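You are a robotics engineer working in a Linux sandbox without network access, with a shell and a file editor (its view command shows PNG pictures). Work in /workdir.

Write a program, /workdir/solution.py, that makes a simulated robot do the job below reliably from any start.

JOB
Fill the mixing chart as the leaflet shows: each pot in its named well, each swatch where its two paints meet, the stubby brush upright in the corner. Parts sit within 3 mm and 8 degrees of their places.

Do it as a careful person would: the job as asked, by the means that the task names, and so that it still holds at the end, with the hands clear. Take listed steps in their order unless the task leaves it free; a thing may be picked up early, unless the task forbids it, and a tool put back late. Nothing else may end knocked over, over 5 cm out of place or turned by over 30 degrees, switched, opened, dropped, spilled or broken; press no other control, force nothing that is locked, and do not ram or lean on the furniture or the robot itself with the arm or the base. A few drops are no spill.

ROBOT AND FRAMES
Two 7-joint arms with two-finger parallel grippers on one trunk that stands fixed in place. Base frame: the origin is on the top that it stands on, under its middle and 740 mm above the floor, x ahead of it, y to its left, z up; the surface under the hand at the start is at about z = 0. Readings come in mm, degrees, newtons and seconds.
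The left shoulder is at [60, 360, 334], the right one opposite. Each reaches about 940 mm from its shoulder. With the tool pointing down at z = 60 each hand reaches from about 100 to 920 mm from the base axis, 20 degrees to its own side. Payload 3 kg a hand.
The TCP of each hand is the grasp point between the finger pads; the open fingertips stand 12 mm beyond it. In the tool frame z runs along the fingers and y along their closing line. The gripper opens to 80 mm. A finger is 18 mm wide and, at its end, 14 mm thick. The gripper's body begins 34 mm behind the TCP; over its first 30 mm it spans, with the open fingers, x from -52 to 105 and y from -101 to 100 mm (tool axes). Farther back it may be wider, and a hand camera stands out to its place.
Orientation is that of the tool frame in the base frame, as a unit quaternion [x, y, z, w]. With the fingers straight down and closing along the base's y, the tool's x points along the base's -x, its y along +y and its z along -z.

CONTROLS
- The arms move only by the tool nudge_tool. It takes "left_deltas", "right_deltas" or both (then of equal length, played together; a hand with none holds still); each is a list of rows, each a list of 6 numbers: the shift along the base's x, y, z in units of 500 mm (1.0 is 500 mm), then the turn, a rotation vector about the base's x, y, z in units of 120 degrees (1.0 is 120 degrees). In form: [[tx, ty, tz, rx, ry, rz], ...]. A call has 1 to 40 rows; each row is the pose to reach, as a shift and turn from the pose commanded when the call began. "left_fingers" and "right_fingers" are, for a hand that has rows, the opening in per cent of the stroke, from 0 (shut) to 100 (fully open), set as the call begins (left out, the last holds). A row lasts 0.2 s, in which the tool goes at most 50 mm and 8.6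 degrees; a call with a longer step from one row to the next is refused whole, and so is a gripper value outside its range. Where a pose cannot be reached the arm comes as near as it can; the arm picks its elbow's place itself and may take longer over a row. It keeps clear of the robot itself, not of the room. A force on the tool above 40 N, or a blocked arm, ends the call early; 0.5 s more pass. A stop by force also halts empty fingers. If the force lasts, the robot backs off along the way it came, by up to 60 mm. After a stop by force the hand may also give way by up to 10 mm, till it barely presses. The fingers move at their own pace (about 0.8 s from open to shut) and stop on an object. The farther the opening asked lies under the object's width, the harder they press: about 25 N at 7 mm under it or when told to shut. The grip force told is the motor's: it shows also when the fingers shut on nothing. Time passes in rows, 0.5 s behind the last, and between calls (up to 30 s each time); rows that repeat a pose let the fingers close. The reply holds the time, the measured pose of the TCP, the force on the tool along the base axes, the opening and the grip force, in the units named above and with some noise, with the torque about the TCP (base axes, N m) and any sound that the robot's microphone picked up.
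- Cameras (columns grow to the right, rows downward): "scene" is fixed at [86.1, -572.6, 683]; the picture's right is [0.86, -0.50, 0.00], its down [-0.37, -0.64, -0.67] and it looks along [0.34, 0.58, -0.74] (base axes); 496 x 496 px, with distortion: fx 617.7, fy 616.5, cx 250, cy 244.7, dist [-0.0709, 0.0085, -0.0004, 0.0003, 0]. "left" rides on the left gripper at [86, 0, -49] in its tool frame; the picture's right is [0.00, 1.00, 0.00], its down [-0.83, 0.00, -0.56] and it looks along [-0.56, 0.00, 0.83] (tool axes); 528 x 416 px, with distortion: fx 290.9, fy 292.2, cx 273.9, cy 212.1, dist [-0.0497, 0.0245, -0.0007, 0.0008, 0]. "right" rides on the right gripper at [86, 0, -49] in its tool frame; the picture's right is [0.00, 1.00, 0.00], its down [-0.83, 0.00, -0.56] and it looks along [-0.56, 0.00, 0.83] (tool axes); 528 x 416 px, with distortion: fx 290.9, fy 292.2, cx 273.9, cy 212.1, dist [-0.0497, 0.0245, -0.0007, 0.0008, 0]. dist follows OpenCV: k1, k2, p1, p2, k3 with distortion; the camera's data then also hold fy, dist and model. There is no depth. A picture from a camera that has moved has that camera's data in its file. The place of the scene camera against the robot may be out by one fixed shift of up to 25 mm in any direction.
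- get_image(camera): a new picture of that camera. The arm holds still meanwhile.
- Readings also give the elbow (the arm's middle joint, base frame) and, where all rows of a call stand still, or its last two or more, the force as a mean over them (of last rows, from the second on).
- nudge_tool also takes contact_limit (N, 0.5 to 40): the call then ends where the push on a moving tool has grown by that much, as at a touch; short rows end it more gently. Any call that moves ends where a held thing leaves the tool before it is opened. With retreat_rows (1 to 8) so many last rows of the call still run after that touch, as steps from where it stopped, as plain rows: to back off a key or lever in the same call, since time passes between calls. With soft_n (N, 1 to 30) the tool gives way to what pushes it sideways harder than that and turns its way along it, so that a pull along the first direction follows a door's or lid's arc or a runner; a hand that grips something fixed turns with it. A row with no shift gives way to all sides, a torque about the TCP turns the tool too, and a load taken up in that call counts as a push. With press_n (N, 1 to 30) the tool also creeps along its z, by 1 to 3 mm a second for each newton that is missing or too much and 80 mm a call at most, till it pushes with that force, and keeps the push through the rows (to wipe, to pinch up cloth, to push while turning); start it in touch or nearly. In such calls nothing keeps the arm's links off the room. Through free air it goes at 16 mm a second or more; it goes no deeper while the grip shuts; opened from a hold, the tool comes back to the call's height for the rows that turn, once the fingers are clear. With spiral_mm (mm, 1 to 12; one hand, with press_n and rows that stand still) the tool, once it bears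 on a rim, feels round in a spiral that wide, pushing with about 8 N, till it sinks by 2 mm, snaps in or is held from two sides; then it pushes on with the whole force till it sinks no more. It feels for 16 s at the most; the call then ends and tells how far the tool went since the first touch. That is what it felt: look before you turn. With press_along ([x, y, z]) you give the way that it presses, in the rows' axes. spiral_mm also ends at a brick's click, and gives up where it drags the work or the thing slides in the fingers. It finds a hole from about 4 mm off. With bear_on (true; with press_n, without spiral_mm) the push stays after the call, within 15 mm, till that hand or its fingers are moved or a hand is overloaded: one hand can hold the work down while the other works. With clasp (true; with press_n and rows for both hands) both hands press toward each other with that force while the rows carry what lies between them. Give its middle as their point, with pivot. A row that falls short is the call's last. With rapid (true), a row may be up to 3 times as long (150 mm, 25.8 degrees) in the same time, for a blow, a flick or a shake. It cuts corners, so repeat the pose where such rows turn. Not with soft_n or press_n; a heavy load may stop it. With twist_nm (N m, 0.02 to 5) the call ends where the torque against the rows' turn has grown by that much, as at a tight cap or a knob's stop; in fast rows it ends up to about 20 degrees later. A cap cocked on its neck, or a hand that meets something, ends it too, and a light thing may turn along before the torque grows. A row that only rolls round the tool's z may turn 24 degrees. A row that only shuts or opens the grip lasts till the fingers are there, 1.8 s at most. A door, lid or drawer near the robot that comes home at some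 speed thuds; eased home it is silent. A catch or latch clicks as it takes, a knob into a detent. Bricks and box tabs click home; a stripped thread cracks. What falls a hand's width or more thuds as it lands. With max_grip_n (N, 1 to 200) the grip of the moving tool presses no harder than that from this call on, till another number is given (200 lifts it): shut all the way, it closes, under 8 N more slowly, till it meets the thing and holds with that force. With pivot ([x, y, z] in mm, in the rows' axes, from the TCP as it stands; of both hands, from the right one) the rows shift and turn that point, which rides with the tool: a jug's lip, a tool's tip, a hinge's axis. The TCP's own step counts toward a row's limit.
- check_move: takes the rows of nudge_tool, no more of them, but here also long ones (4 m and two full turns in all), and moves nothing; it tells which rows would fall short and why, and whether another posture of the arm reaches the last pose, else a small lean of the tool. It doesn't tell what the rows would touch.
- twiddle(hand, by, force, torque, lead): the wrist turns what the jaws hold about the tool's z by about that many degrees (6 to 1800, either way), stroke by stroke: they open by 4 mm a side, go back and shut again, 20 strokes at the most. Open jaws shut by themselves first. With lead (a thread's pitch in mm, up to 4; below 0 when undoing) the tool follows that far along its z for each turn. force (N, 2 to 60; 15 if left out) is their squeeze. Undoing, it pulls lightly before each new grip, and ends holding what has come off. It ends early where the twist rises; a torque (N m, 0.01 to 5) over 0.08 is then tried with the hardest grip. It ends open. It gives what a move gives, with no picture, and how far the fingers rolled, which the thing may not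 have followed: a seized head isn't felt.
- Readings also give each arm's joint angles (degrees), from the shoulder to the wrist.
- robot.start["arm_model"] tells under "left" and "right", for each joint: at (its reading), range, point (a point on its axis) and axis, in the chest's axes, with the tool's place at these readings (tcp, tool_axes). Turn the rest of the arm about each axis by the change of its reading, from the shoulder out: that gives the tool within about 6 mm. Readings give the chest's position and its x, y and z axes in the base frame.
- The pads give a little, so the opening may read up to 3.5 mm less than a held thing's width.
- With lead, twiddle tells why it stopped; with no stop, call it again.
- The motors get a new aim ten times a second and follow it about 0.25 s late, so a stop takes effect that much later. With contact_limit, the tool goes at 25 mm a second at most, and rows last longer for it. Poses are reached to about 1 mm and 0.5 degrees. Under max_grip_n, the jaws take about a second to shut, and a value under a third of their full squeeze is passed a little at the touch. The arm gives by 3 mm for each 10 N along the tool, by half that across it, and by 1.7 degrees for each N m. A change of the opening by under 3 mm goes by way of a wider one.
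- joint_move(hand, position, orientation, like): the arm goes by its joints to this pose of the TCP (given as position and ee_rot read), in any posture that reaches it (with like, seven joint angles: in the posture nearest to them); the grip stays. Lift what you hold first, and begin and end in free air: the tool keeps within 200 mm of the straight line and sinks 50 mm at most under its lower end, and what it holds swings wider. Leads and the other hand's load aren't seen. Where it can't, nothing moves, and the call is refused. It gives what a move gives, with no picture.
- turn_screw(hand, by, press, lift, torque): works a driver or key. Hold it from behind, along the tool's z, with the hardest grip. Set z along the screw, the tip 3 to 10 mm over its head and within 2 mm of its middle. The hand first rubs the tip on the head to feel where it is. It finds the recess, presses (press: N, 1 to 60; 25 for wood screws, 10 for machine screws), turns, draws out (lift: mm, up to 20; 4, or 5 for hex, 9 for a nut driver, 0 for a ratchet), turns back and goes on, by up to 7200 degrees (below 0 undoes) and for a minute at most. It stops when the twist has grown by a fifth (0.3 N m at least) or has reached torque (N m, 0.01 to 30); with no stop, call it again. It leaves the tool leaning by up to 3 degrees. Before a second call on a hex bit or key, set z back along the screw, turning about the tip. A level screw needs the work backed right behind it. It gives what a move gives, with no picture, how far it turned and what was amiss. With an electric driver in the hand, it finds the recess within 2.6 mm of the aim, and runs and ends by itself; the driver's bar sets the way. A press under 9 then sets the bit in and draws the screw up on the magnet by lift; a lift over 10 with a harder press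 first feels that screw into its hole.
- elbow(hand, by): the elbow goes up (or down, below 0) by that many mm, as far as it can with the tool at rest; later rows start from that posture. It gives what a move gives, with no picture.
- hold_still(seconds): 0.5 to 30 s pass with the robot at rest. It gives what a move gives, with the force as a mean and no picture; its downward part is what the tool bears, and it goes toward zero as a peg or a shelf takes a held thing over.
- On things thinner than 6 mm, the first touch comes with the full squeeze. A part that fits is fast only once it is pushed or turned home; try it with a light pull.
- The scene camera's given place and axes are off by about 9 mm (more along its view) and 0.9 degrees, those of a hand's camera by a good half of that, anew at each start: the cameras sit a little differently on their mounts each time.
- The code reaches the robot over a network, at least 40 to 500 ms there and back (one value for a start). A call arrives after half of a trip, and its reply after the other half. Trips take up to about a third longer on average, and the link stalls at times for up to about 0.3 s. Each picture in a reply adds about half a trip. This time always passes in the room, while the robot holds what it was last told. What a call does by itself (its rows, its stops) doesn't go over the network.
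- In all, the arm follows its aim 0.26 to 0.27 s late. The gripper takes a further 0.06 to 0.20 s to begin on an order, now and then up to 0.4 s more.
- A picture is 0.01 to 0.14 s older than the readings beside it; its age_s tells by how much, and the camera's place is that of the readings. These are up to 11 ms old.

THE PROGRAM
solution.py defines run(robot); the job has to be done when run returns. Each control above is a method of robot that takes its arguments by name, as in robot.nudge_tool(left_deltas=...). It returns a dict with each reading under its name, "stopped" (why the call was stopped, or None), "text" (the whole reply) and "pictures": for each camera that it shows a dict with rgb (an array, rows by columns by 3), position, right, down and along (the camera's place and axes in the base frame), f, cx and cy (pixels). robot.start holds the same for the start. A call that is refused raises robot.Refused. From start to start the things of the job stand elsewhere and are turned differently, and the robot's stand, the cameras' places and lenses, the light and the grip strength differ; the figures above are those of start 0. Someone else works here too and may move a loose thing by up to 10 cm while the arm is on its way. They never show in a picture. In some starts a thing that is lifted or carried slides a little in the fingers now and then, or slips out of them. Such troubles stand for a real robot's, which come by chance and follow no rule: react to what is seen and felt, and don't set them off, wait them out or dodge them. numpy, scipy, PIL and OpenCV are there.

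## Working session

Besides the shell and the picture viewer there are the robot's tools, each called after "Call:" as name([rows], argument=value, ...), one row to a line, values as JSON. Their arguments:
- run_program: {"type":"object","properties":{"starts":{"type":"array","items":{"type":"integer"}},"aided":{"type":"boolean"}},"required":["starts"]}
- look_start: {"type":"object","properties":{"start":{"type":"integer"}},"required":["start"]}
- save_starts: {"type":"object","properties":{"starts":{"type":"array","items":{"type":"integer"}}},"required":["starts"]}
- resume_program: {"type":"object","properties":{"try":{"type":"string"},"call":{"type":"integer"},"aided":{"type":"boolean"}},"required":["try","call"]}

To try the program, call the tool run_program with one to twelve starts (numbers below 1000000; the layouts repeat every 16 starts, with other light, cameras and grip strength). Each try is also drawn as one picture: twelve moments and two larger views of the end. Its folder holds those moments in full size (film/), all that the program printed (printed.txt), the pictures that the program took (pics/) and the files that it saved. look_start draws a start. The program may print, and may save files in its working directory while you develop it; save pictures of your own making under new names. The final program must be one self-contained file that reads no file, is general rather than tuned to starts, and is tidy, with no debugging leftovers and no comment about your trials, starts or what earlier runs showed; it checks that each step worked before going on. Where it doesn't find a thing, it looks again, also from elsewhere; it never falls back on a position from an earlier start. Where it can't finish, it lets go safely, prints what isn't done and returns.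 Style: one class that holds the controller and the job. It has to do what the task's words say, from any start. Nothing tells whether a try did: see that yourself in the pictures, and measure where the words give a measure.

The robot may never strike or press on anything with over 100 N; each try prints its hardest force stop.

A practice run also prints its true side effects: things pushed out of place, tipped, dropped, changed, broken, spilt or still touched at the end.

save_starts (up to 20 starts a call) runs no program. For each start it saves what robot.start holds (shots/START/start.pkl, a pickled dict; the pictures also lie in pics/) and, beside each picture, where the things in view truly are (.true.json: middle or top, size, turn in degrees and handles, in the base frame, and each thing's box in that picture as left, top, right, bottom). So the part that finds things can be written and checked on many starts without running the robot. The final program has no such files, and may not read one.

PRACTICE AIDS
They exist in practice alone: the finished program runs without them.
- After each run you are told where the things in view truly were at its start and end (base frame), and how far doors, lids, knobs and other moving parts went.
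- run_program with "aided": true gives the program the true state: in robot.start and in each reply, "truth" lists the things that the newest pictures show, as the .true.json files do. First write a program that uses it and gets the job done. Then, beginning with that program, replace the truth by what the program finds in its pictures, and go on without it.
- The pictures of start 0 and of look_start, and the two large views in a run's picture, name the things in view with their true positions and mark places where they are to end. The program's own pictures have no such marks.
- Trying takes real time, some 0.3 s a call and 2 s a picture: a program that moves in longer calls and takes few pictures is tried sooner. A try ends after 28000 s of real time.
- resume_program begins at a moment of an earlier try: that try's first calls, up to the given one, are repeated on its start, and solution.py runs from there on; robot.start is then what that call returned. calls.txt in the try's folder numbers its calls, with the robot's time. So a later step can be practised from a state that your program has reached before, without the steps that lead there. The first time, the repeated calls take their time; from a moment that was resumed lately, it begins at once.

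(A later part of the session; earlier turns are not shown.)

Call:
run_program(starts=[16,17,18,19,20,21,22,23,24,25,26,27])

```text
start 16: the program ran to its end; ended at 1219 s after 656 calls; force stops 0; side effects: none; picture: runs/015_start16/film.png
truly, at the start (base frame, mm): yellow sample pot middle [359.0, 428.0, 17.0], turned -100.0 degrees; magenta sample pot middle [131.0, 110.0, 17.0], turned -86.0 degrees; green sample pot middle [208.0, 467.0, 17.0], turned -47.0 degrees; black sample pot middle [428.0, 469.0, 17.0], turned -155.0 degrees; white sample pot middle [311.0, 374.0, 17.0], turned -149.0 degrees; blue sample pot middle [435.0, 374.0, 17.0], turned 80.0 degrees; red sample pot middle [368.0, 489.0, 17.0], turned -121.0 degrees; cream swatch middle [185.0, -203.0, 10.0], turned -21.0 degrees; pale pink swatch middle [380.0, -300.0, 10.0], turned 59.0 degrees; mint swatch middle [452.0, -195.0, 10.0], turned -137.0 degrees; grey swatch middle [386.0, -108.0, 10.0], turned -108.0 degrees; leaf green swatch middle [651.0, -74.0, 10.0], turned 120.0 degrees; violet swatch middle [273.0, -138.0, 10.0], turned 172.0 degrees; teal swatch middle [183.0, -58.0, 10.0], turned -142.0 degrees; navy swatch middle [485.0, -132.0, 10.0], turned 10.0 degrees; orange swatch middle [521.0, -224.0, 10.0], turned -164.0 degrees
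truly, at the end (base frame, mm): yellow sample pot middle [421.0, 232.0, 31.0], turned -130.0 degrees; magenta sample pot middle [421.0, 170.0, 31.0], turned -131.0 degrees; green sample pot middle [422.0, 108.0, 31.0], turned -125.0 degrees; black sample pot middle [421.0, 46.0, 31.0], turned 177.0 degrees; white sample pot middle [370.0, 295.0, 31.0], turned -154.0 degrees; blue sample pot middle [319.0, 295.0, 31.0], turned 95.0 degrees; red sample pot middle [269.0, 295.0, 31.0], turned -151.0 degrees; cream swatch middle [369.0, 232.0, 24.0], turned 90.0 degrees; pale pink swatch middle [369.0, 170.0, 24.0], turned 90.0 degrees; mint swatch middle [369.0, 107.0, 24.0], turned -90.0 degrees; grey swatch middle [369.0, 45.0, 24.0], turned -90.0 degrees; leaf green swatch middle [319.0, 231.0, 24.0], turned 90.0 degrees; violet swatch middle [319.0, 170.0, 24.0], turned -90.0 degrees; teal swatch middle [319.0, 108.0, 24.0], turned -90.0 degrees; navy swatch middle [319.0, 46.0, 24.0], turned 90.0 degrees; orange swatch middle [269.0, 232.0, 24.0], turned -90.0 degrees
The chart is complete.
calls 656 real 2444 pecks 34 ['132:green pot slipped out of fingers', 'seek green pot', '171:black pot slipped out of fingers', 'seek black pot', 'seek black pot', '237:black pot slipped out of fingers', 'seek black pot', '258:black pot slipped out of fingers', 'seek black pot', '313:slid', '373:slid', '450:rough', '520:slid']

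start 17: the program ran to its end; ended at 1158 s after 614 calls; force stops 0; side effects: none; picture: runs/015_start17/film.png
truly, at the start (base frame, mm): black sample pot middle [393.0, 462.0, 17.0], turned 178.0 degrees; white sample pot middle [298.0, 474.0, 17.0], turned -131.0 degrees; blue sample pot middle [464.0, 467.0, 17.0], turned -79.0 degrees; cream swatch middle [134.0, -92.0, 10.0], turned -41.0 degrees; pale pink swatch middle [397.0, -307.0, 10.0], turned 25.0 degrees; mint swatch middle [172.0, 222.0, 10.0], turned 149.0 degrees; grey swatch middle [82.0, 78.0, 10.0], turned 160.0 degrees; leaf green swatch middle [528.0, -257.0, 10.0], turned 62.0 degrees; violet swatch middle [487.0, -346.0, 10.0], turned 71.0 degrees; teal swatch middle [303.0, -44.0, 10.0], turned -138.0 degrees; navy swatch middle [166.0, 23.0, 10.0], turned 42.0 degrees; orange swatch middle [275.0, -240.0, 10.0], turned -120.0 degrees; crimson swatch middle [478.0, -57.0, 10.0], turned 47.0 degrees; brown swatch middle [477.0, -153.0, 10.0], turned -179.0 degrees; maroon swatch middle [193.0, -262.0, 10.0], turned 143.0 degrees; stubby brush middle [544.0, 547.0, 40.0], turned -17.0 degrees
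truly, at the end (base frame, mm): yellow sample pot middle [421.0, 232.0, 31.0], turned -65.0 degrees; magenta sample pot middle [421.0, 169.0, 31.0], turned -80.0 degrees; green sample pot middle [422.0, 108.0, 31.0], turned 16.0 degrees; black sample pot middle [421.0, 45.0, 31.0], turned -144.0 degrees; white sample pot middle [369.0, 295.0, 31.0], turned -176.0 degrees; blue sample pot middle [319.0, 295.0, 31.0], turned -109.0 degrees; red sample pot middle [269.0, 295.0, 31.0], turned 41.0 degrees; cream swatch middle [369.0, 232.0, 24.0], turned 90.0 degrees; pale pink swatch middle [369.0, 170.0, 24.0], turned 90.0 degrees; mint swatch middle [369.0, 108.0, 24.0], turned 91.0 degrees; grey swatch middle [369.0, 46.0, 24.0], turned 90.0 degrees; leaf green swatch middle [319.0, 232.0, 24.0], turned 90.0 degrees; violet swatch middle [319.0, 170.0, 24.0], turned 90.0 degrees; teal swatch middle [319.0, 108.0, 24.0], turned -90.0 degrees; navy swatch middle [319.0, 46.0, 24.0], turned -90.0 degrees; orange swatch middle [269.0, 232.0, 24.0], turned -90.0 degrees
The chart is complete.
calls 614 real 2307 pecks 35 ['149:black pot slipped out of fingers', 'seek black pot', '169:black pot slipped out of fingers', 'seek black pot', '389:slid', '568:slid']

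start 18: the program ran to its end; ended at 1384 s after 606 calls; force stops 0; side effects: none; picture: runs/015_start18/film.png
truly, at the start (base frame, mm): yellow sample pot middle [167.0, 170.0, 17.0], turned -55.0 degrees; magenta sample pot middle [402.0, 275.0, 17.0], turned -177.0 degrees; green sample pot middle [234.0, 402.0, 17.0], turned -90.0 degrees; black sample pot middle [301.0, 383.0, 17.0], turned -154.0 degrees; white sample pot middle [146.0, 68.0, 17.0], turned -118.0 degrees; blue sample pot middle [341.0, 275.0, 17.0], turned -106.0 degrees; red sample pot middle [394.0, 431.0, 17.0], turned -146.0 degrees; cream swatch middle [611.0, -152.0, 10.0], turned -104.0 degrees; pale pink swatch middle [144.0, -227.0, 10.0], turned 86.0 degrees; mint swatch middle [332.0, -170.0, 10.0], turned 70.0 degrees; grey swatch middle [147.0, -117.0, 10.0], turned 89.0 degrees; leaf green swatch middle [453.0, -355.0, 10.0], turned 23.0 degrees; violet swatch middle [268.0, -261.0, 10.0], turned 116.0 degrees; teal swatch middle [531.0, -243.0, 10.0], turned 74.0 degrees; navy swatch middle [253.0, -139.0, 10.0], turned 128.0 degrees; orange swatch middle [440.0, -180.0, 10.0], turned 88.0 degrees
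truly, at the end (base frame, mm): yellow sample pot middle [420.0, 131.0, 31.0], turned -85.0 degrees; magenta sample pot middle [420.0, 69.0, 31.0], turned 168.0 degrees; green sample pot middle [420.0, 7.0, 31.0], turned -60.0 degrees; black sample pot middle [420.0, -55.0, 31.0], turned 176.0 degrees; white sample pot middle [368.0, 193.0, 31.0], turned -149.0 degrees; blue sample pot middle [319.0, 194.0, 31.0], turned -107.0 degrees; red sample pot middle [268.0, 194.0, 31.0], turned -177.0 degrees; cream swatch middle [368.0, 131.0, 24.0], turned -90.0 degrees; pale pink swatch middle [367.0, 68.0, 24.0], turned 90.0 degrees; mint swatch middle [367.0, 7.0, 24.0], turned 90.0 degrees; grey swatch middle [367.0, -55.0, 24.0], turned 90.0 degrees; leaf green swatch middle [317.0, 131.0, 24.0], turned 90.0 degrees; violet swatch middle [317.0, 69.0, 24.0], turned 90.0 degrees; teal swatch middle [317.0, 7.0, 24.0], turned 90.0 degrees; navy swatch middle [317.0, -55.0, 24.0], turned 89.0 degrees; orange swatch middle [267.0, 131.0, 24.0], turned 90.0 degrees
The chart is complete.
calls 606 real 2550 pecks 34 ['244:pale pink slipped out of fingers', 'seek pale pink', '268:slid']

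start 19: the program ran to its end; ended at 1178 s after 627 calls; force stops 0; side effects: none; picture: runs/015_start19/film.png
truly, at the start (base frame, mm): magenta sample pot middle [576.0, 389.0, 17.0], turned -171.0 degrees; white sample pot middle [449.0, 372.0, 17.0], turned 12.0 degrees; red sample pot middle [359.0, 296.0, 17.0], turned -131.0 degrees; cream swatch middle [256.0, -155.0, 10.0], turned -131.0 degrees; pale pink swatch middle [110.0, 65.0, 10.0], turned 47.0 degrees; mint swatch middle [209.0, -335.0, 10.0], turned 28.0 degrees; grey swatch middle [453.0, 95.0, 10.0], turned -43.0 degrees; leaf green swatch middle [332.0, -183.0, 10.0], turned 53.0 degrees; violet swatch middle [476.0, -337.0, 10.0], turned 119.0 degrees; teal swatch middle [381.0, -249.0, 10.0], turned -104.0 degrees; navy swatch middle [192.0, -212.0, 10.0], turned 98.0 degrees; orange swatch middle [345.0, -319.0, 10.0], turned 130.0 degrees; crimson swatch middle [315.0, -249.0, 10.0], turned 48.0 degrees; brown swatch middle [524.0, -259.0, 10.0], turned -124.0 degrees; maroon swatch middle [176.0, -280.0, 10.0], turned 156.0 degrees; mixing chart leaflet middle [587.0, 70.0, 133.0], turned -90.0 degrees
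truly, at the end (base frame, mm): yellow sample pot middle [374.0, 132.0, 31.0], turned 151.0 degrees; magenta sample pot middle [374.0, 70.0, 31.0], turned 145.0 degrees; green sample pot middle [376.0, 8.0, 31.0], turned 98.0 degrees; black sample pot middle [376.0, -54.0, 31.0], turned 17.0 degrees; white sample pot middle [321.0, 194.0, 31.0], turned -18.0 degrees; blue sample pot middle [270.0, 194.0, 31.0], turned 60.0 degrees; red sample pot middle [221.0, 194.0, 31.0], turned -129.0 degrees; cream swatch middle [322.0, 132.0, 24.0], turned -90.0 degrees; pale pink swatch middle [322.0, 69.0, 24.0], turned 91.0 degrees; mint swatch middle [323.0, 8.0, 24.0], turned -89.0 degrees; grey swatch middle [324.0, -54.0, 24.0], turned -89.0 degrees; leaf green swatch middle [272.0, 131.0, 24.0], turned 91.0 degrees; violet swatch middle [273.0, 69.0, 24.0], turned -89.0 degrees; teal swatch middle [274.0, 7.0, 24.0], turned -89.0 degrees; navy swatch middle [275.0, -55.0, 24.0], turned 91.0 degrees; orange swatch middle [222.0, 131.0, 24.0], turned 91.0 degrees
The chart is complete.
calls 627 real 2380 pecks 37 ['192:right arm refuses way', '197:right arm refuses way', '329:not where it was: leaf green', 'seek leaf green', '493:slid', 'seek maroon', '540:rough', '544:unseen']

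start 20: the program ran to its end; ended at 921 s after 499 calls; force stops 0; side effects: none; picture: runs/015_start20/film.png
truly, at the start (base frame, mm): magenta sample pot middle [200.0, 483.0, 17.0], turned -27.0 degrees; green sample pot middle [309.0, 464.0, 17.0], turned -36.0 degrees; black sample pot middle [207.0, 579.0, 17.0], turned 172.0 degrees; white sample pot middle [398.0, 482.0, 17.0], turned 45.0 degrees; blue sample pot middle [307.0, 634.0, 17.0], turned -18.0 degrees; red sample pot middle [487.0, 550.0, 17.0], turned -162.0 degrees; cream swatch middle [258.0, -135.0, 10.0], turned 104.0 degrees; pale pink swatch middle [315.0, -314.0, 10.0], turned -139.0 degrees; mint swatch middle [160.0, -163.0, 10.0], turned 65.0 degrees; grey swatch middle [391.0, -109.0, 10.0], turned -136.0 degrees; leaf green swatch middle [188.0, -9.0, 10.0], turned 176.0 degrees; violet swatch middle [289.0, -43.0, 10.0], turned 145.0 degrees; teal swatch middle [439.0, -38.0, 10.0], turned -170.0 degrees; navy swatch middle [525.0, -84.0, 10.0], turned -86.0 degrees; orange swatch middle [225.0, -226.0, 10.0], turned 133.0 degrees; crimson swatch middle [325.0, -203.0, 10.0], turned 132.0 degrees
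truly, at the end (base frame, mm): yellow sample pot middle [422.0, 231.0, 31.0], turned 113.0 degrees; magenta sample pot middle [421.0, 170.0, 31.0], turned -102.0 degrees; green sample pot middle [422.0, 108.0, 31.0], turned -96.0 degrees; black sample pot middle [422.0, 46.0, 31.0], turned 67.0 degrees; white sample pot middle [369.0, 295.0, 31.0], turned 15.0 degrees; blue sample pot middle [318.0, 296.0, 31.0], turned -77.0 degrees; red sample pot middle [270.0, 295.0, 31.0], turned 168.0 degrees; cream swatch middle [369.0, 231.0, 24.0], turned 90.0 degrees; pale pink swatch middle [369.0, 170.0, 24.0], turned -90.0 degrees; mint swatch middle [369.0, 108.0, 24.0], turned 90.0 degrees; grey swatch middle [369.0, 46.0, 24.0], turned -90.0 degrees; leaf green swatch middle [319.0, 232.0, 24.0], turned 90.0 degrees; violet swatch middle [319.0, 169.0, 24.0], turned -90.0 degrees; teal swatch middle [319.0, 108.0, 24.0], turned -90.0 degrees; navy swatch middle [319.0, 45.0, 24.0], turned -90.0 degrees; orange swatch middle [269.0, 232.0, 24.0], turned 90.0 degrees
The chart is complete.
calls 499 real 2004 pecks 39 []

start 21: the program ran to its end; ended at 1038 s after 552 calls; force stops 0; side effects: none; picture: runs/015_start21/film.png
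truly, at the start (base frame, mm): yellow sample pot middle [411.0, 387.0, 17.0], turned -154.0 degrees; magenta sample pot middle [185.0, 271.0, 17.0], turned 53.0 degrees; green sample pot middle [212.0, 410.0, 17.0], turned 144.0 degrees; black sample pot middle [292.0, 367.0, 17.0], turned -46.0 degrees; white sample pot middle [508.0, 276.0, 17.0], turned -77.0 degrees; blue sample pot middle [488.0, 350.0, 17.0], turned -24.0 degrees; red sample pot middle [589.0, 376.0, 17.0], turned 150.0 degrees; cream swatch middle [489.0, -201.0, 10.0], turned 180.0 degrees; pale pink swatch middle [240.0, -221.0, 10.0], turned -171.0 degrees; mint swatch middle [380.0, -86.0, 10.0], turned 6.0 degrees; grey swatch middle [448.0, -306.0, 10.0], turned 61.0 degrees; leaf green swatch middle [282.0, -99.0, 10.0], turned 61.0 degrees; violet swatch middle [239.0, -359.0, 10.0], turned -69.0 degrees; teal swatch middle [435.0, -418.0, 10.0], turned -166.0 degrees; navy swatch middle [298.0, -309.0, 10.0], turned -51.0 degrees; orange swatch middle [148.0, -42.0, 10.0], turned -145.0 degrees
truly, at the end (base frame, mm): yellow sample pot middle [421.0, 182.0, 31.0], turned 175.0 degrees; magenta sample pot middle [422.0, 121.0, 31.0], turned 38.0 degrees; green sample pot middle [421.0, 59.0, 31.0], turned 99.0 degrees; black sample pot middle [422.0, -4.0, 31.0], turned -76.0 degrees; white sample pot middle [368.0, 244.0, 31.0], turned -62.0 degrees; blue sample pot middle [318.0, 246.0, 31.0], turned -54.0 degrees; red sample pot middle [269.0, 245.0, 31.0], turned 75.0 degrees; cream swatch middle [369.0, 182.0, 24.0], turned -90.0 degrees; pale pink swatch middle [369.0, 120.0, 24.0], turned -90.0 degrees; mint swatch middle [369.0, 58.0, 24.0], turned 90.0 degrees;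 grey swatch middle [369.0, -4.0, 24.0], turned 90.0 degrees; leaf green swatch middle [319.0, 182.0, 24.0], turned 90.0 degrees; violet swatch middle [319.0, 120.0, 24.0], turned -90.0 degrees; teal swatch middle [319.0, 58.0, 24.0], turned -90.0 degrees; navy swatch middle [319.0, -4.0, 24.0], turned -90.0 degrees; orange swatch middle [269.0, 182.0, 24.0], turned -90.0 degrees
The chart is complete.
calls 552 real 2168 pecks 33 ['106:right arm refuses way', '111:right arm refuses way', '451:fingers got no hold of crimson', 'seek crimson']

start 22: the program ran to its end; ended at 1156 s after 624 calls; force stops 0; side effects: none; picture: runs/015_start22/film.png
truly, at the start (base frame, mm): yellow sample pot middle [512.0, 381.0, 17.0], turned -148.0 degrees; magenta sample pot middle [497.0, 71.0, 17.0], turned 177.0 degrees; green sample pot middle [373.0, 368.0, 17.0], turned 18.0 degrees; black sample pot middle [286.0, 447.0, 17.0], turned -39.0 degrees; white sample pot middle [427.0, 516.0, 17.0], turned 162.0 degrees; blue sample pot middle [165.0, 205.0, 17.0], turned 105.0 degrees; red sample pot middle [235.0, 340.0, 17.0], turned 107.0 degrees; cream swatch middle [255.0, -251.0, 10.0], turned -71.0 degrees; pale pink swatch middle [482.0, -358.0, 10.0], turned -37.0 degrees; mint swatch middle [362.0, -233.0, 10.0], turned -116.0 degrees; grey swatch middle [452.0, -220.0, 10.0], turned 105.0 degrees; leaf green swatch middle [627.0, -215.0, 10.0], turned 99.0 degrees; violet swatch middle [421.0, -277.0, 10.0], turned 15.0 degrees; teal swatch middle [275.0, -187.0, 10.0], turned 25.0 degrees; navy swatch middle [102.0, -33.0, 10.0], turned -120.0 degrees; orange swatch middle [302.0, -309.0, 10.0], turned 5.0 degrees
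truly, at the end (base frame, mm): yellow sample pot middle [421.0, 132.0, 31.0], turned -177.0 degrees; magenta sample pot middle [422.0, 69.0, 31.0], turned 164.0 degrees; green sample pot middle [421.0, 8.0, 31.0], turned 3.0 degrees; black sample pot middle [422.0, -54.0, 31.0], turned -100.0 degrees; blue sample pot middle [319.0, 195.0, 31.0], turned 90.0 degrees; red sample pot middle [269.0, 195.0, 31.0], turned 136.0 degrees; pale pink swatch middle [369.0, 70.0, 24.0], turned 90.0 degrees; mint swatch middle [369.0, 8.0, 24.0], turned -90.0 degrees; grey swatch middle [369.0, -55.0, 24.0], turned 90.0 degrees; violet swatch middle [319.0, 70.0, 24.0], turned 90.0 degrees; teal swatch middle [319.0, 8.0, 24.0], turned 90.0 degrees; navy swatch middle [319.0, -54.0, 24.0], turned 90.0 degrees; brown swatch middle [269.0, 8.0, 24.0], turned 91.0 degrees; maroon swatch middle [269.0, -54.0, 24.0], turned 90.0 degrees
The chart is complete.
calls 624 real 2227 pecks 41 ['106:not where it was: magenta pot', 'seek magenta pot', '235:right arm refuses way', '468:slid', '556:slid']

start 23: the program ran to its end; ended at 1171 s after 612 calls; force stops 0; side effects: none; picture: runs/015_start23/film.png
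truly, at the start (base frame, mm): yellow sample pot middle [502.0, 225.0, 17.0], turned 48.0 degrees; magenta sample pot middle [393.0, 384.0, 17.0], turned -68.0 degrees; green sample pot middle [377.0, 475.0, 17.0], turned 4.0 degrees; black sample pot middle [286.0, 434.0, 17.0], turned 96.0 degrees; white sample pot middle [483.0, 541.0, 17.0], turned 3.0 degrees; blue sample pot middle [282.0, 545.0, 17.0], turned -67.0 degrees; red sample pot middle [425.0, 554.0, 17.0], turned 156.0 degrees; cream swatch middle [431.0, -194.0, 10.0], turned -52.0 degrees; pale pink swatch middle [159.0, 238.0, 10.0], turned 131.0 degrees; mint swatch middle [223.0, -43.0, 10.0], turned -103.0 degrees; grey swatch middle [308.0, -105.0, 10.0], turned -112.0 degrees; leaf green swatch middle [617.0, -167.0, 10.0], turned 72.0 degrees; violet swatch middle [150.0, 67.0, 10.0], turned -106.0 degrees; teal swatch middle [504.0, -92.0, 10.0], turned -177.0 degrees; navy swatch middle [105.0, -144.0, 10.0], turned -179.0 degrees; orange swatch middle [311.0, -275.0, 10.0], turned -7.0 degrees
truly, at the end (base frame, mm): yellow sample pot middle [421.0, 232.0, 31.0], turned 48.0 degrees; magenta sample pot middle [420.0, 170.0, 31.0], turned -98.0 degrees; green sample pot middle [422.0, 108.0, 31.0], turned -57.0 degrees; black sample pot middle [421.0, 46.0, 31.0], turned 36.0 degrees; white sample pot middle [369.0, 295.0, 31.0], turned -27.0 degrees; blue sample pot middle [319.0, 295.0, 31.0], turned -127.0 degrees; red sample pot middle [269.0, 295.0, 31.0], turned 110.0 degrees; cream swatch middle [369.0, 232.0, 24.0], turned -91.0 degrees; pale pink swatch middle [369.0, 169.0, 24.0], turned 90.0 degrees; mint swatch middle [369.0, 108.0, 24.0], turned -90.0 degrees;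 grey swatch middle [369.0, 46.0, 24.0], turned -90.0 degrees; leaf green swatch middle [319.0, 231.0, 24.0], turned 90.0 degrees; violet swatch middle [319.0, 170.0, 24.0], turned -90.0 degrees; teal swatch middle [319.0, 108.0, 24.0], turned -90.0 degrees; navy swatch middle [319.0, 46.0, 24.0], turned 90.0 degrees; orange swatch middle [269.0, 232.0, 24.0], turned -91.0 degrees
The chart is complete.
calls 612 real 2483 pecks 33 ['380:slid', '441:slid', '490:left arm refuses way', 'seek brush', '526:left arm refuses way', 'seek brush', '560:slid', '563:board is not where it was']

start 24: the program ran to its end; ended at 1493 s after 734 calls; force stops 0; side effects: none; picture: runs/015_start24/film.png
truly, at the start (base frame, mm): yellow sample pot middle [178.0, 182.0, 17.0], turned -34.0 degrees; magenta sample pot middle [453.0, 267.0, 17.0], turned 77.0 degrees; green sample pot middle [428.0, 437.0, 17.0], turned 35.0 degrees; black sample pot middle [273.0, 350.0, 17.0], turned 110.0 degrees; white sample pot middle [549.0, 271.0, 17.0], turned -107.0 degrees; blue sample pot middle [263.0, 416.0, 17.0], turned 3.0 degrees; red sample pot middle [340.0, 283.0, 17.0], turned 101.0 degrees; cream swatch middle [125.0, -239.0, 10.0], turned 88.0 degrees; pale pink swatch middle [171.0, 4.0, 10.0], turned 44.0 degrees; mint swatch middle [470.0, -430.0, 10.0], turned 76.0 degrees; grey swatch middle [586.0, -261.0, 10.0], turned -39.0 degrees; leaf green swatch middle [401.0, -370.0, 10.0], turned -83.0 degrees; violet swatch middle [264.0, -185.0, 10.0], turned 8.0 degrees; teal swatch middle [516.0, -222.0, 10.0], turned 9.0 degrees; navy swatch middle [259.0, -508.0, 10.0], turned -77.0 degrees; orange swatch middle [160.0, -163.0, 10.0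], turned -92.0 degrees
truly, at the end (base frame, mm): yellow sample pot middle [421.0, 82.0, 31.0], turned -64.0 degrees; magenta sample pot middle [422.0, 19.0, 31.0], turned 71.0 degrees; green sample pot middle [421.0, -42.0, 31.0], turned -29.0 degrees; black sample pot middle [422.0, -105.0, 31.0], turned 65.0 degrees; white sample pot middle [370.0, 145.0, 31.0], turned -122.0 degrees; blue sample pot middle [319.0, 144.0, 31.0], turned -87.0 degrees; red sample pot middle [269.0, 145.0, 31.0], turned 101.0 degrees; cream swatch middle [369.0, 82.0, 24.0], turned 90.0 degrees; pale pink swatch middle [369.0, 20.0, 24.0], turned 90.0 degrees; mint swatch middle [369.0, -42.0, 24.0], turned 90.0 degrees; grey swatch middle [369.0, -105.0, 24.0], turned 90.0 degrees; leaf green swatch middle [319.0, 82.0, 24.0], turned -90.0 degrees; violet swatch middle [319.0, 20.0, 24.0], turned 90.0 degrees; teal swatch middle [319.0, -43.0, 24.0], turned 90.0 degrees; navy swatch middle [319.0, -104.0, 24.0], turned 90.0 degrees; orange swatch middle [269.0, 82.0, 24.0], turned -90.0 degrees
The chart is complete.
calls 734 real 2692 pecks 50 ['113:not where it was: magenta pot', 'seek magenta pot', '133:magenta pot slipped out of fingers', 'seek magenta pot', '189:magenta pot slipped out of fingers', 'seek magenta pot', '226:green pot slipped out of fingers', 'seek green pot', '448:right arm was stopped on its way', '494:slid', '675:fingers got no hold of maroon', 'seek maroon']

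start 25: the program ran to its end; ended at 1121 s after 561 calls; force stops 0; side effects: none; picture: runs/015_start25/film.png
truly, at the start (base frame, mm): yellow sample pot middle [111.0, 239.0, 17.0], turned 110.0 degrees; magenta sample pot middle [184.0, 324.0, 17.0], turned -120.0 degrees; green sample pot middle [516.0, 225.0, 17.0], turned -18.0 degrees; black sample pot middle [318.0, 561.0, 17.0], turned -66.0 degrees; white sample pot middle [439.0, 413.0, 17.0], turned -174.0 degrees; blue sample pot middle [289.0, 425.0, 17.0], turned 116.0 degrees; cream swatch middle [204.0, -196.0, 10.0], turned 123.0 degrees; pale pink swatch middle [363.0, -48.0, 10.0], turned -132.0 degrees; mint swatch middle [503.0, -77.0, 10.0], turned -63.0 degrees; grey swatch middle [235.0, -301.0, 10.0], turned 77.0 degrees; leaf green swatch middle [300.0, -241.0, 10.0], turned -29.0 degrees; violet swatch middle [448.0, -331.0, 10.0], turned -176.0 degrees; teal swatch middle [393.0, -233.0, 10.0], turned -81.0 degrees; navy swatch middle [527.0, -187.0, 10.0], turned -109.0 degrees; orange swatch middle [462.0, -216.0, 10.0], turned -160.0 degrees; crimson swatch middle [310.0, -114.0, 10.0], turned 105.0 degrees
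truly, at the end (base frame, mm): yellow sample pot middle [421.0, 232.0, 31.0], turned 155.0 degrees; magenta sample pot middle [422.0, 170.0, 31.0], turned -115.0 degrees; green sample pot middle [422.0, 108.0, 31.0], turned -32.0 degrees; black sample pot middle [422.0, 45.0, 31.0], turned -141.0 degrees; white sample pot middle [370.0, 294.0, 31.0], turned 156.0 degrees; blue sample pot middle [321.0, 295.0, 31.0], turned 79.0 degrees; red sample pot middle [270.0, 295.0, 31.0], turned -31.0 degrees; cream swatch middle [370.0, 231.0, 24.0], turned 89.0 degrees; pale pink swatch middle [369.0, 169.0, 24.0], turned -90.0 degrees; mint swatch middle [370.0, 108.0, 24.0], turned -90.0 degrees; grey swatch middle [370.0, 46.0, 24.0], turned -90.0 degrees; leaf green swatch middle [320.0, 232.0, 24.0], turned -90.0 degrees; violet swatch middle [319.0, 170.0, 24.0], turned -90.0 degrees; teal swatch middle [320.0, 108.0, 24.0], turned -90.0 degrees; navy swatch middle [320.0, 46.0, 24.0], turned -90.0 degrees; orange swatch middle [269.0, 232.0, 24.0], turned -90.0 degrees
The chart is complete.
calls 561 real 2213 pecks 34 ['191:not where it was: blue pot', 'seek blue pot', '250:slid', '462:fingers got no hold of brown', 'seek brown', '479:fingers got no hold of brown', 'seek brown']

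start 26: the program ran to its end; ended at 1422 s after 728 calls; force stops 0; side effects: none; picture: runs/015_start26/film.png
truly, at the start (base frame, mm): yellow sample pot middle [275.0, 535.0, 17.0], turned 74.0 degrees; magenta sample pot middle [488.0, 647.0, 17.0], turned -65.0 degrees; green sample pot middle [466.0, 499.0, 17.0], turned -92.0 degrees; white sample pot middle [238.0, 604.0, 17.0], turned -19.0 degrees; blue sample pot middle [403.0, 442.0, 17.0], turned 166.0 degrees; red sample pot middle [363.0, 387.0, 17.0], turned 40.0 degrees; cream swatch middle [182.0, 3.0, 10.0], turned -165.0 degrees; pale pink swatch middle [102.0, -54.0, 10.0], turned -14.0 degrees; mint swatch middle [369.0, -206.0, 10.0], turned -153.0 degrees; grey swatch middle [512.0, -192.0, 10.0], turned -106.0 degrees; leaf green swatch middle [498.0, -93.0, 10.0], turned 117.0 degrees; violet swatch middle [265.0, -70.0, 10.0], turned 121.0 degrees; teal swatch middle [352.0, -52.0, 10.0], turned 177.0 degrees; navy swatch middle [41.0, -149.0, 10.0], turned -49.0 degrees; orange swatch middle [360.0, -289.0, 10.0], turned 171.0 degrees; crimson swatch middle [328.0, -343.0, 10.0], turned 99.0 degrees
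truly, at the end (base frame, mm): yellow sample pot middle [421.0, 232.0, 31.0], turned 0.0 degrees; magenta sample pot middle [421.0, 170.0, 31.0], turned -98.0 degrees; green sample pot middle [421.0, 107.0, 31.0], turned -152.0 degrees; black sample pot middle [420.0, 45.0, 31.0], turned -57.0 degrees; white sample pot middle [369.0, 295.0, 31.0], turned -79.0 degrees; blue sample pot middle [318.0, 295.0, 31.0], turned 135.0 degrees; red sample pot middle [270.0, 295.0, 31.0], turned 11.0 degrees; cream swatch middle [369.0, 232.0, 24.0], turned 91.0 degrees; pale pink swatch middle [369.0, 170.0, 24.0], turned -90.0 degrees; mint swatch middle [369.0, 108.0, 24.0], turned -90.0 degrees; grey swatch middle [369.0, 45.0, 24.0], turned -90.0 degrees; leaf green swatch middle [318.0, 232.0, 24.0], turned 90.0 degrees; violet swatch middle [318.0, 169.0, 24.0], turned 90.0 degrees; teal swatch middle [318.0, 108.0, 24.0], turned -90.0 degrees; navy swatch middle [319.0, 46.0, 24.0], turned 90.0 degrees; orange swatch middle [269.0, 232.0, 24.0], turned -90.0 degrees
The chart is complete.
calls 728 real 2888 pecks 39 ['81:not where it was: yellow pot', 'seek yellow pot', '120:magenta pot slipped out of fingers', 'seek magenta pot', '180:magenta pot slipped out of fingers', 'seek magenta pot', 'seek magenta pot', '269:black pot slipped out of fingers', 'seek black pot', '331:slid', '445:slid', '473:slid', '570:left arm refuses way', '576:left arm refuses way']

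start 27: the program ran to its end; ended at 1223 s after 556 calls; force stops 0; side effects: none; picture: runs/015_start27/film.png
truly, at the start (base frame, mm): yellow sample pot middle [395.0, 444.0, 17.0], turned 179.0 degrees; magenta sample pot middle [259.0, 486.0, 17.0], turned -126.0 degrees; green sample pot middle [503.0, 115.0, 17.0], turned -18.0 degrees; black sample pot middle [175.0, 434.0, 17.0], turned -88.0 degrees; white sample pot middle [432.0, 517.0, 17.0], turned -104.0 degrees; blue sample pot middle [423.0, 659.0, 17.0], turned -139.0 degrees; red sample pot middle [553.0, 446.0, 17.0], turned 21.0 degrees; cream swatch middle [379.0, -25.0, 10.0], turned 172.0 degrees; pale pink swatch middle [287.0, -67.0, 10.0], turned 165.0 degrees; mint swatch middle [471.0, -92.0, 10.0], turned -7.0 degrees; grey swatch middle [169.0, 172.0, 10.0], turned -59.0 degrees; leaf green swatch middle [505.0, -304.0, 10.0], turned 114.0 degrees; violet swatch middle [404.0, -111.0, 10.0], turned 68.0 degrees; teal swatch middle [192.0, -146.0, 10.0], turned -100.0 degrees; navy swatch middle [288.0, -153.0, 10.0], turned 17.0 degrees; orange swatch middle [325.0, -265.0, 10.0], turned -166.0 degrees
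truly, at the end (base frame, mm): yellow sample pot middle [421.0, 232.0, 31.0], turned 149.0 degrees; magenta sample pot middle [422.0, 170.0, 31.0], turned 174.0 degrees; green sample pot middle [420.0, 109.0, 31.0], turned -19.0 degrees; black sample pot middle [422.0, 46.0, 31.0], turned -103.0 degrees; white sample pot middle [369.0, 296.0, 31.0], turned -150.0 degrees; blue sample pot middle [319.0, 295.0, 31.0], turned -108.0 degrees; red sample pot middle [269.0, 295.0, 31.0], turned -74.0 degrees; cream swatch middle [369.0, 232.0, 24.0], turned -90.0 degrees; pale pink swatch middle [369.0, 170.0, 24.0], turned 90.0 degrees; mint swatch middle [369.0, 108.0, 24.0], turned 90.0 degrees; grey swatch middle [369.0, 46.0, 24.0], turned -90.0 degrees; leaf green swatch middle [319.0, 232.0, 24.0], turned 90.0 degrees; violet swatch middle [319.0, 170.0, 24.0], turned 90.0 degrees; teal swatch middle [319.0, 108.0, 24.0], turned -90.0 degrees; navy swatch middle [319.0, 47.0, 24.0], turned 90.0 degrees; orange swatch middle [269.0, 232.0, 24.0], turned 90.0 degrees
The chart is complete.
calls 556 real 2365 pecks 37 ['seek red pot', '233:fingers got no hold of red pot', 'seek red pot', '261:slid', '465:left arm refuses way']
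```

```bash
cd /workdir; ls runs/015_start16 runs/015_start16/film; cat > dev/ends.py <<'EOF'
import sys,glob,os,cv2,numpy as np
ims=[]
for r in sorted(glob.glob(f'/workdir/runs/{sys.argv[1]}_start*'),key=lambda r:int(r.split('start')[1])):
    fs=sorted(glob.glob(r+'/pics/*_left.png')+glob.glob(r+'/pics/*_right.png'),key=lambda f:int(os.path.basename(f).split('_')[0]))
    I=cv2.imread(fs[int(sys.argv[2]) if len(sys.argv)>2 else -3])[::-1,::-1][40:380,44:484].copy()
    cv2.putText(I,r.split('start')[1],(5,22),0,.8,(0,0,255),2); ims.append(I)
while len(ims)%4: ims.append(0*ims[0])
cv2.imwrite('/workdir/pics/m.png',np.vstack([np.hstack(ims[i:i+4]) for i in range(0,len(ims),4)]))
EOF
python3 dev/ends.py 015
```

```text
runs/015_start16:
calls.txt
film
film.png
log.txt
pics
printed.txt
shots.pkl
solution.py

runs/015_start16/film:
00_0s.png
01_38s.png
02_75s.png
03_112s.png
04_194s.png
05_285s.png
06_369s.png
07_519s.png
08_757s.png
09_936s.png
10_1095s.png
11_1219s.png
```

View /workdir/pics/m.png

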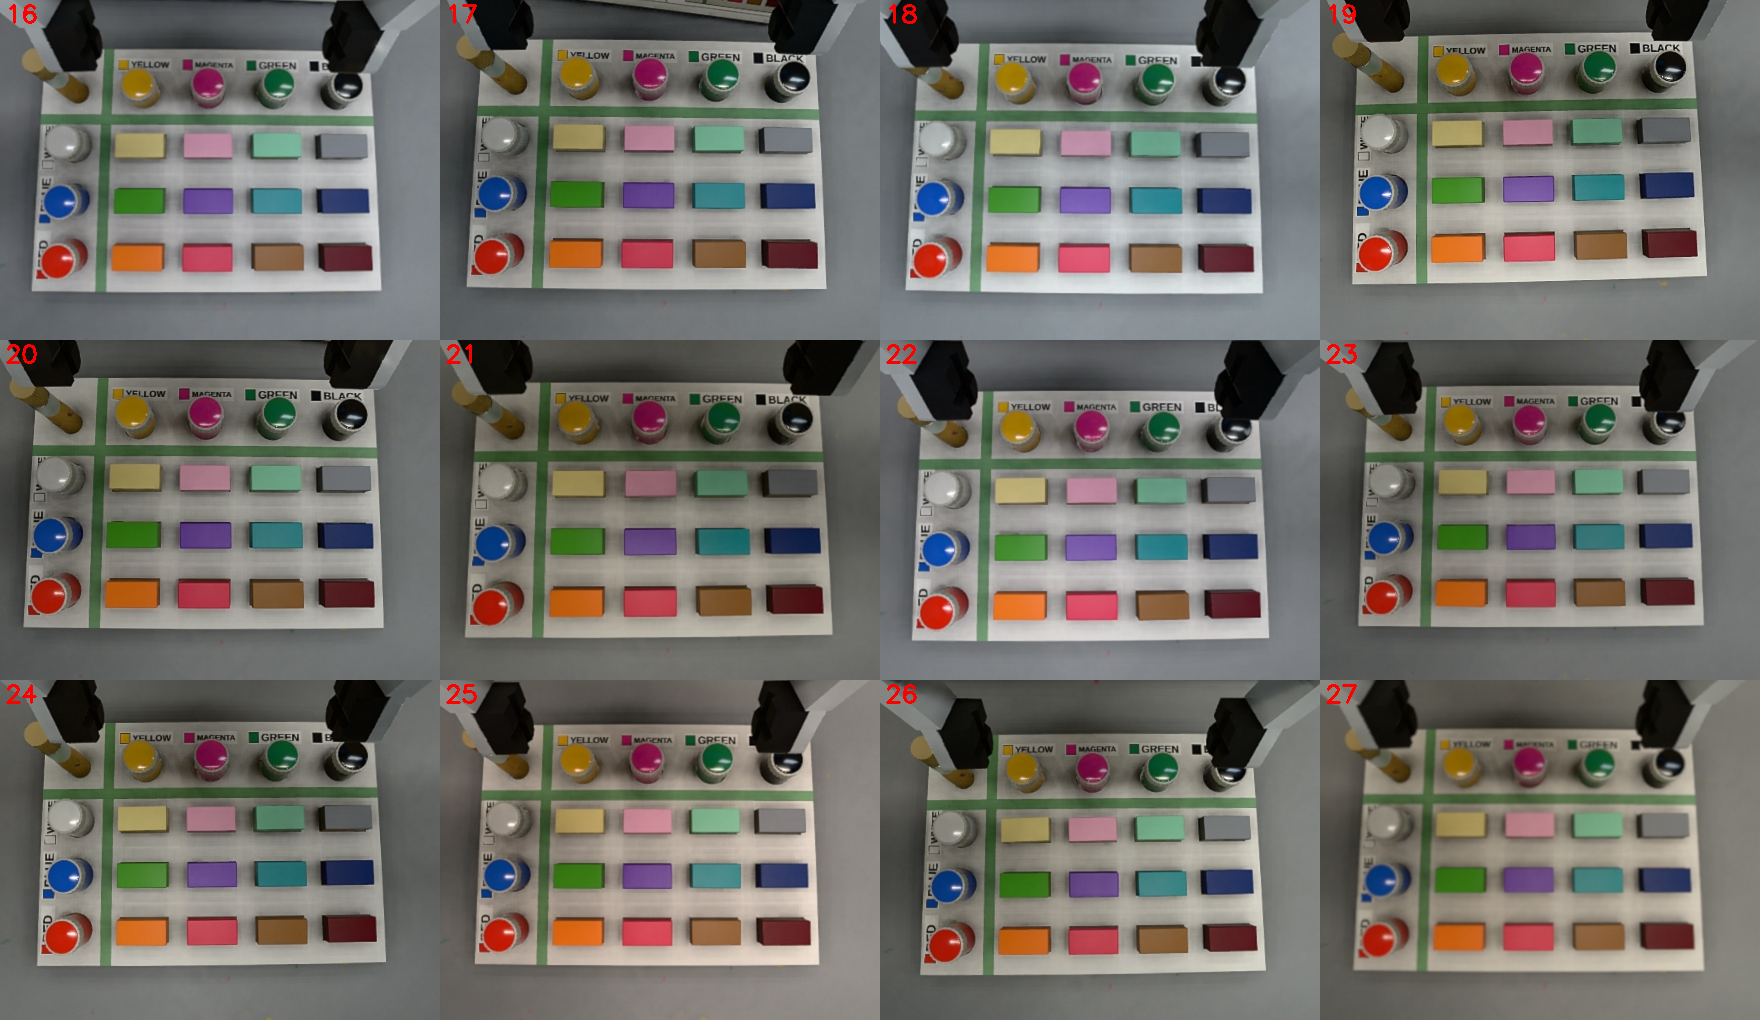

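View /workdir/runs/015_start23/film.png

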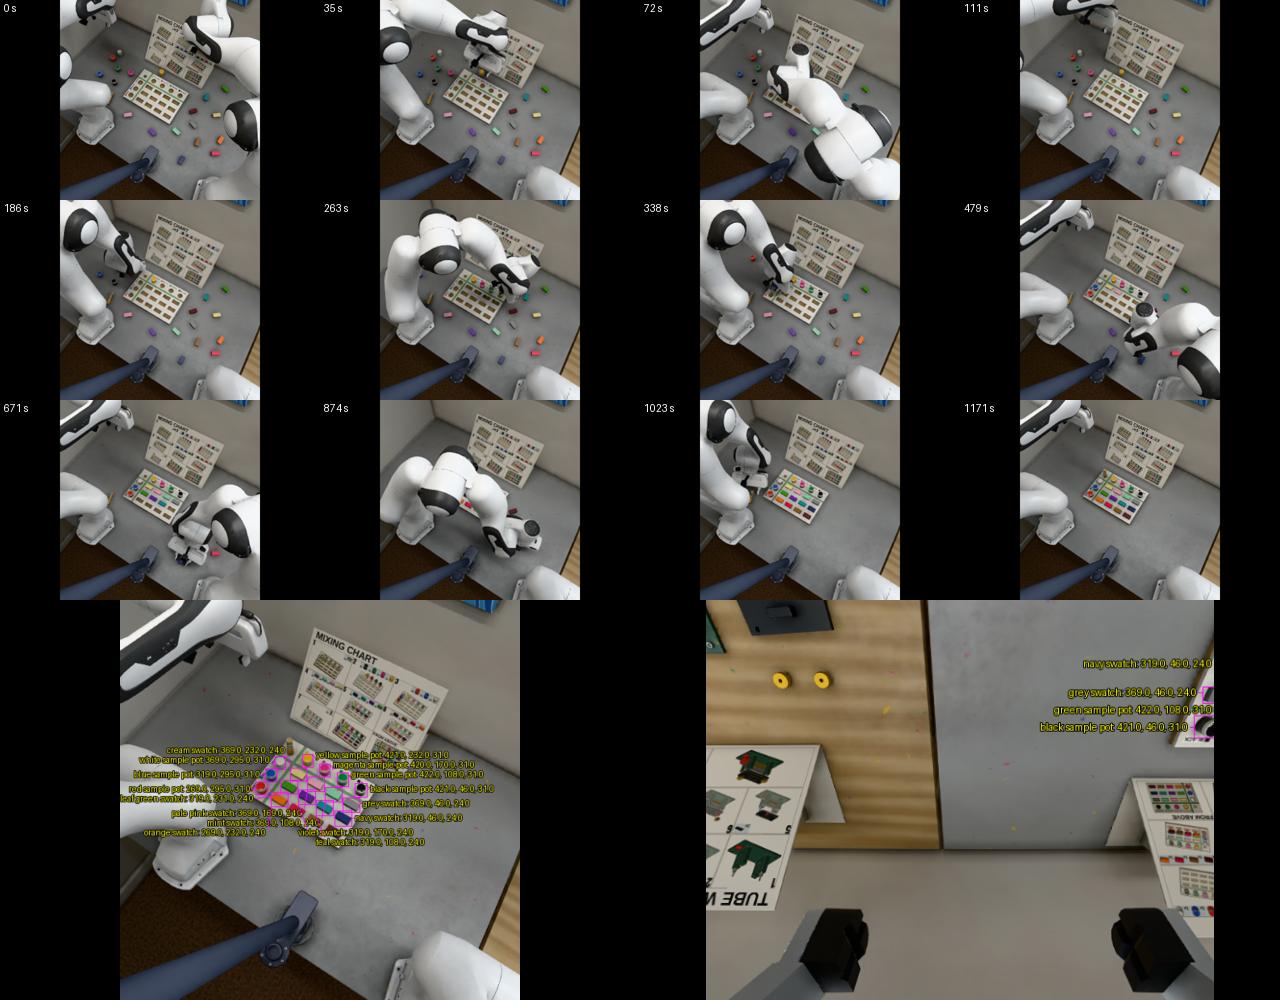

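```bash
cd /workdir; for s in 19 21 22 23 26 27; do echo == $s; grep -h "REFUSED" runs/015_start$s/log.txt | cut -c1-330 | awk 'NR<=3'; grep -c REFUSED runs/015_start$s/log.txt; done; echo; grep -h " STOP " runs/015_start*/log.txt | cut -c1-260 | head -20; echo; grep -h INSERT runs/015_start*/log.txt | awk '{for(i=1;i<=NF;i++) if($i=="True"||$i=="False") print $i,$(i+1)}' | sort | uniq -c
```

```text
== 19
 189  359.9   802 REFUSED joint_move right ('[219.9 284.6  76. ] y150 t-0', array([[ 76.,  40.,   0., 100.,  -0.,  40., -74.]]), 'arm', array([18.]), 'hand', array([49.])) it found no way there; nothing moved
 190  359.9   803 REFUSED joint_move right ('[219.9 284.6  76. ] y150 t-0', array([[ 76.,  40.,   0., 100.,  -0.,  40., -74.]]), 'arm', array([18.]), 'hand', array([49.])) it found no way there; nothing moved
 191  359.9   806 REFUSED joint_move right ('[219.9 284.6  76. ] y150 t0', array([[ 76.,  40.,   0., 100.,  -0.,  40., -74.]]), 'arm', array([18.]), 'hand', array([49.])) it found no way there; nothing moved
8
== 21
 103  188.4   495 REFUSED joint_move right ('[185.6 270.8  76. ] y150 t-15', array([[ 67.,  37.,  10., 109.,  16.,  32., -88.]]), 'arm', array([10.]), 'hand', array([43.])) it found no way there; nothing moved
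 104  188.4   495 REFUSED joint_move right ('[185.6 270.8  76. ] y150 t-15', array([[ 67.,  37.,  10., 109.,  16.,  32., -88.]]), 'arm', array([10.]), 'hand', array([43.])) it found no way there; nothing moved
 105  188.4   496 REFUSED joint_move right ('[185.6 270.8  76. ] y150 t-15', array([[ 67.,  37.,  10., 109.,  16.,  32., -88.]]), 'arm', array([10.]), 'hand', array([43.])) it found no way there; nothing moved
8
== 22
 230  420.1   842 REFUSED joint_move right ('[235.3 339.8  76. ] y-165 t0', array([[  76.,   49.,   -0.,   83.,    0.,   48., -119.]]), 'arm', array([1.]), 'hand', array([51.])) it found no way there; nothing moved
 232  426.7   847 REFUSED joint_move right ('[235.3 339.8  76. ] y-165 t0', array([[  76.,   49.,   -0.,   83.,    0.,   48., -119.]]), 'arm', array([1.]), 'hand', array([51.])) it found no way there; nothing moved
 233  426.7   848 REFUSED joint_move right ('[235.3 339.8  76. ] y-165 t0', array([[  76.,   49.,   -0.,   83.,    0.,   48., -119.]]), 'arm', array([1.]), 'hand', array([51.])) it found no way there; nothing moved
4
== 23
   6    7.8    15 REFUSED joint_move right ('[371.4 176.6 394.2] y0 t-4', array([[61., 10., -0., 97., -3., 71., 62.]]), 'arm', array([28.]), 'hand', array([-23.])) it found no way there; nothing moved
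   8   11.6    16 REFUSED joint_move right ('[371.4 176.6 394.2] y0 t-4', array([[61., 10., -0., 97., -3., 71., 62.]]), 'arm', array([28.]), 'hand', array([-23.])) it found no way there; nothing moved
  10   13.0    18 REFUSED joint_move right ('[371.4 176.6 394.2] y0 t-4', array([[61., 10., -0., 97., -3., 71., 62.]]), 'arm', array([28.]), 'hand', array([-23.])) it found no way there; nothing moved
22
== 26
 566 1104.9  2453 REFUSED joint_move left ('[  40.5 -149.5   73.4] y-50 t15', array([[ 85.,  24.,   5., 126.,  11.,  41.,  31.]]), 'arm', array([4.]), 'hand', array([42.])) it found no way there; nothing moved
 567 1104.9  2453 REFUSED joint_move left ('[  40.5 -149.5   73.4] y-50 t15', array([[ 85.,  24.,   5., 126.,  11.,  41.,  31.]]), 'arm', array([4.]), 'hand', array([42.])) it found no way there; nothing moved
 569 1106.2  2455 REFUSED joint_move left ('[  40.6 -149.4   73.4] y-50 t15', array([[ 85.,  24.,   5., 126.,  11.,  41.,  31.]]), 'arm', array([4.]), 'hand', array([42.])) it found no way there; nothing moved
20
== 27
 461 1042.2  2134 REFUSED joint_move left ('[ 140.5 -139.3   74.3] y-78 t28', array([[ 80.,  31.,   0., 113.,   1.,  64.,   2.]]), 'arm', array([17.]), 'hand', array([52.])) it found no way there; nothing moved
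 462 1042.2  2135 REFUSED joint_move left ('[ 140.5 -139.3   74.3] y-78 t28', array([[ 80.,  31.,   0., 113.,   1.,  64.,   2.]]), 'arm', array([17.]), 'hand', array([52.])) it found no way there; nothing moved
 463 1042.2  2136 REFUSED joint_move left ('[ 140.5 -139.2   74.3] y-78 t28', array([[ 80.,  31.,   0., 113.,   1.,  64.,   2.]]), 'arm', array([17.]), 'hand', array([52.])) it found no way there; nothing moved
4

 273  535.5  1165 STOP nudge_tool stopped in row 2 (left hand): it sank and bears again, or is held from two sides; the commanded pose is now the measured one [-0.2, 0.6, 1.3] [319.8 294.8  39.5] y-15 t16
 336  646.4  1370 STOP nudge_tool stopped in row 2 (right hand): it sank and bears again, or is held from two sides; the commanded pose is now the measured one [0.3, 0.6, -0.5] [368.8 170.1  35. ] y90 t0
 424  808.4  1696 STOP nudge_tool stopped in row 2 (right hand): it sank and bears again, or is held from two sides; the commanded pose is now the measured one [0.9, -0.8, 1.3] [318.8 232.4  34.8] y0 t0
 580 1105.7  2243 STOP nudge_tool stopped in row 2 (left hand): it sank and bears again, or is held from two sides; the commanded pose is now the measured one [0.2, 0.4, 0.3] [268.8  45.5  37.7] y-91 t0
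 345  822.4  1722 STOP nudge_tool stopped in row 2 (left hand): it sank and bears again, or is held from two sides; the commanded pose is now the measured one [0.8, 0.5, 0.5] [367.5   6.4  35.3] y-90 t0
 427 1007.4  2055 STOP nudge_tool stopped in row 2 (right hand): it sank and bears again, or is held from two sides; the commanded pose is now the measured one [0.6, -1.0, 0.2] [317.1  69.1  35.5] y90 t-0
 137  257.7   570 STOP nudge_tool stopped in row 2 (left hand): the arm was blocked (hand on something outside); the commanded pose is now the measured one [-1.5, -0.4, -0.8] [372.2   6.6  40.4] y16 t54
 434  838.5  1833 STOP nudge_tool stopped in row 2 (right hand): it sank and bears again, or is held from two sides; the commanded pose is now the measured one [-0.2, 0.3, 1.1] [219.4 130.5  38.1] y1 t28
  98  177.3   434 STOP nudge_tool stopped in row 2 (left hand): it sank and bears again, or is held from two sides; the commanded pose is now the measured one [0.0, 0.0, 0.7] [420.5 231.5  40.1] y-15 t28
 295  541.0  1195 STOP nudge_tool stopped in row 2 (left hand): it sank and bears again, or is held from two sides; the commanded pose is now the measured one [0.1, -0.7, -0.4] [369.1  45.6  36.7] y-90 t-0
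 458  851.4  1861 STOP nudge_tool stopped in row 2 (left hand): it sank and bears again, or is held from two sides; the commanded pose is now the measured one [-0.8, -0.7, -0.2] [269.   44.8  37.3] y-91 t54
 484  895.5  1955 STOP nudge_tool stopped in row 2 (left hand): it sank and bears again, or is held from two sides; the commanded pose is now the measured one [0.3, -0.3, 1.1] [421.9 294.7  66. ] y-30 t-0
  98  188.3   425 STOP nudge_tool stopped in row 2 (left hand): it sank and bears again, or is held from two sides; the commanded pose is now the measured one [-0.4, 0.5, -0.5] [421.1 132.6  40.1] y-45 t-0
 293  541.9  1060 STOP nudge_tool stopped in row 2 (left hand): it sank and bears again, or is held from two sides; the commanded pose is now the measured one [0.2, 0.6, 1.0] [369.9 132.2  35.9] y-179 t-0
 540 1001.7  1964 STOP nudge_tool stopped in row 2 (left hand): it sank and bears again, or is held from two sides; the commanded pose is now the measured one [-0.4, -0.2, -0.1] [268.8   8.6  38.6] y-89 t28
 608 1128.8  2192 STOP nudge_tool stopped in row 2 (right hand): it sank and bears again, or is held from two sides; the commanded pose is now the measured one [0.1, -0.1, 0.0] [420.1 194.1  66.5] y60 t-1
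 453  901.2  2051 STOP nudge_tool stopped in row 2 (left hand): it sank and bears again, or is held from two sides; the commanded pose is now the measured one [-0.5, -0.3, 0.8] [268.8 105.7  38. ] y-90 t1
 102  212.7   525 STOP nudge_tool stopped in row 2 (right hand): it sank and bears again, or is held from two sides; the commanded pose is now the measured one [0.1, 0.2, 1.2] [420.4  79.8  39.5] y60 t-0
 258  548.8  1190 STOP nudge_tool stopped in row 2 (left hand): it sank and bears again, or is held from two sides; the commanded pose is now the measured one [-0.3, 0.6, 0.6] [420.5 -43.9  38.9] y-120 t1
 287  610.7  1286 STOP nudge_tool stopped in row 2 (right hand): it sank and bears again, or is held from two sides; the commanded pose is now the measured one [0.6, 1.1, 0.7] [ 420.9 -104.6   40.4] y-15 t0

      1 False 2
      1 False 4
    140 True 1
     49 True 2
     14 True 3
     40 True 4
```

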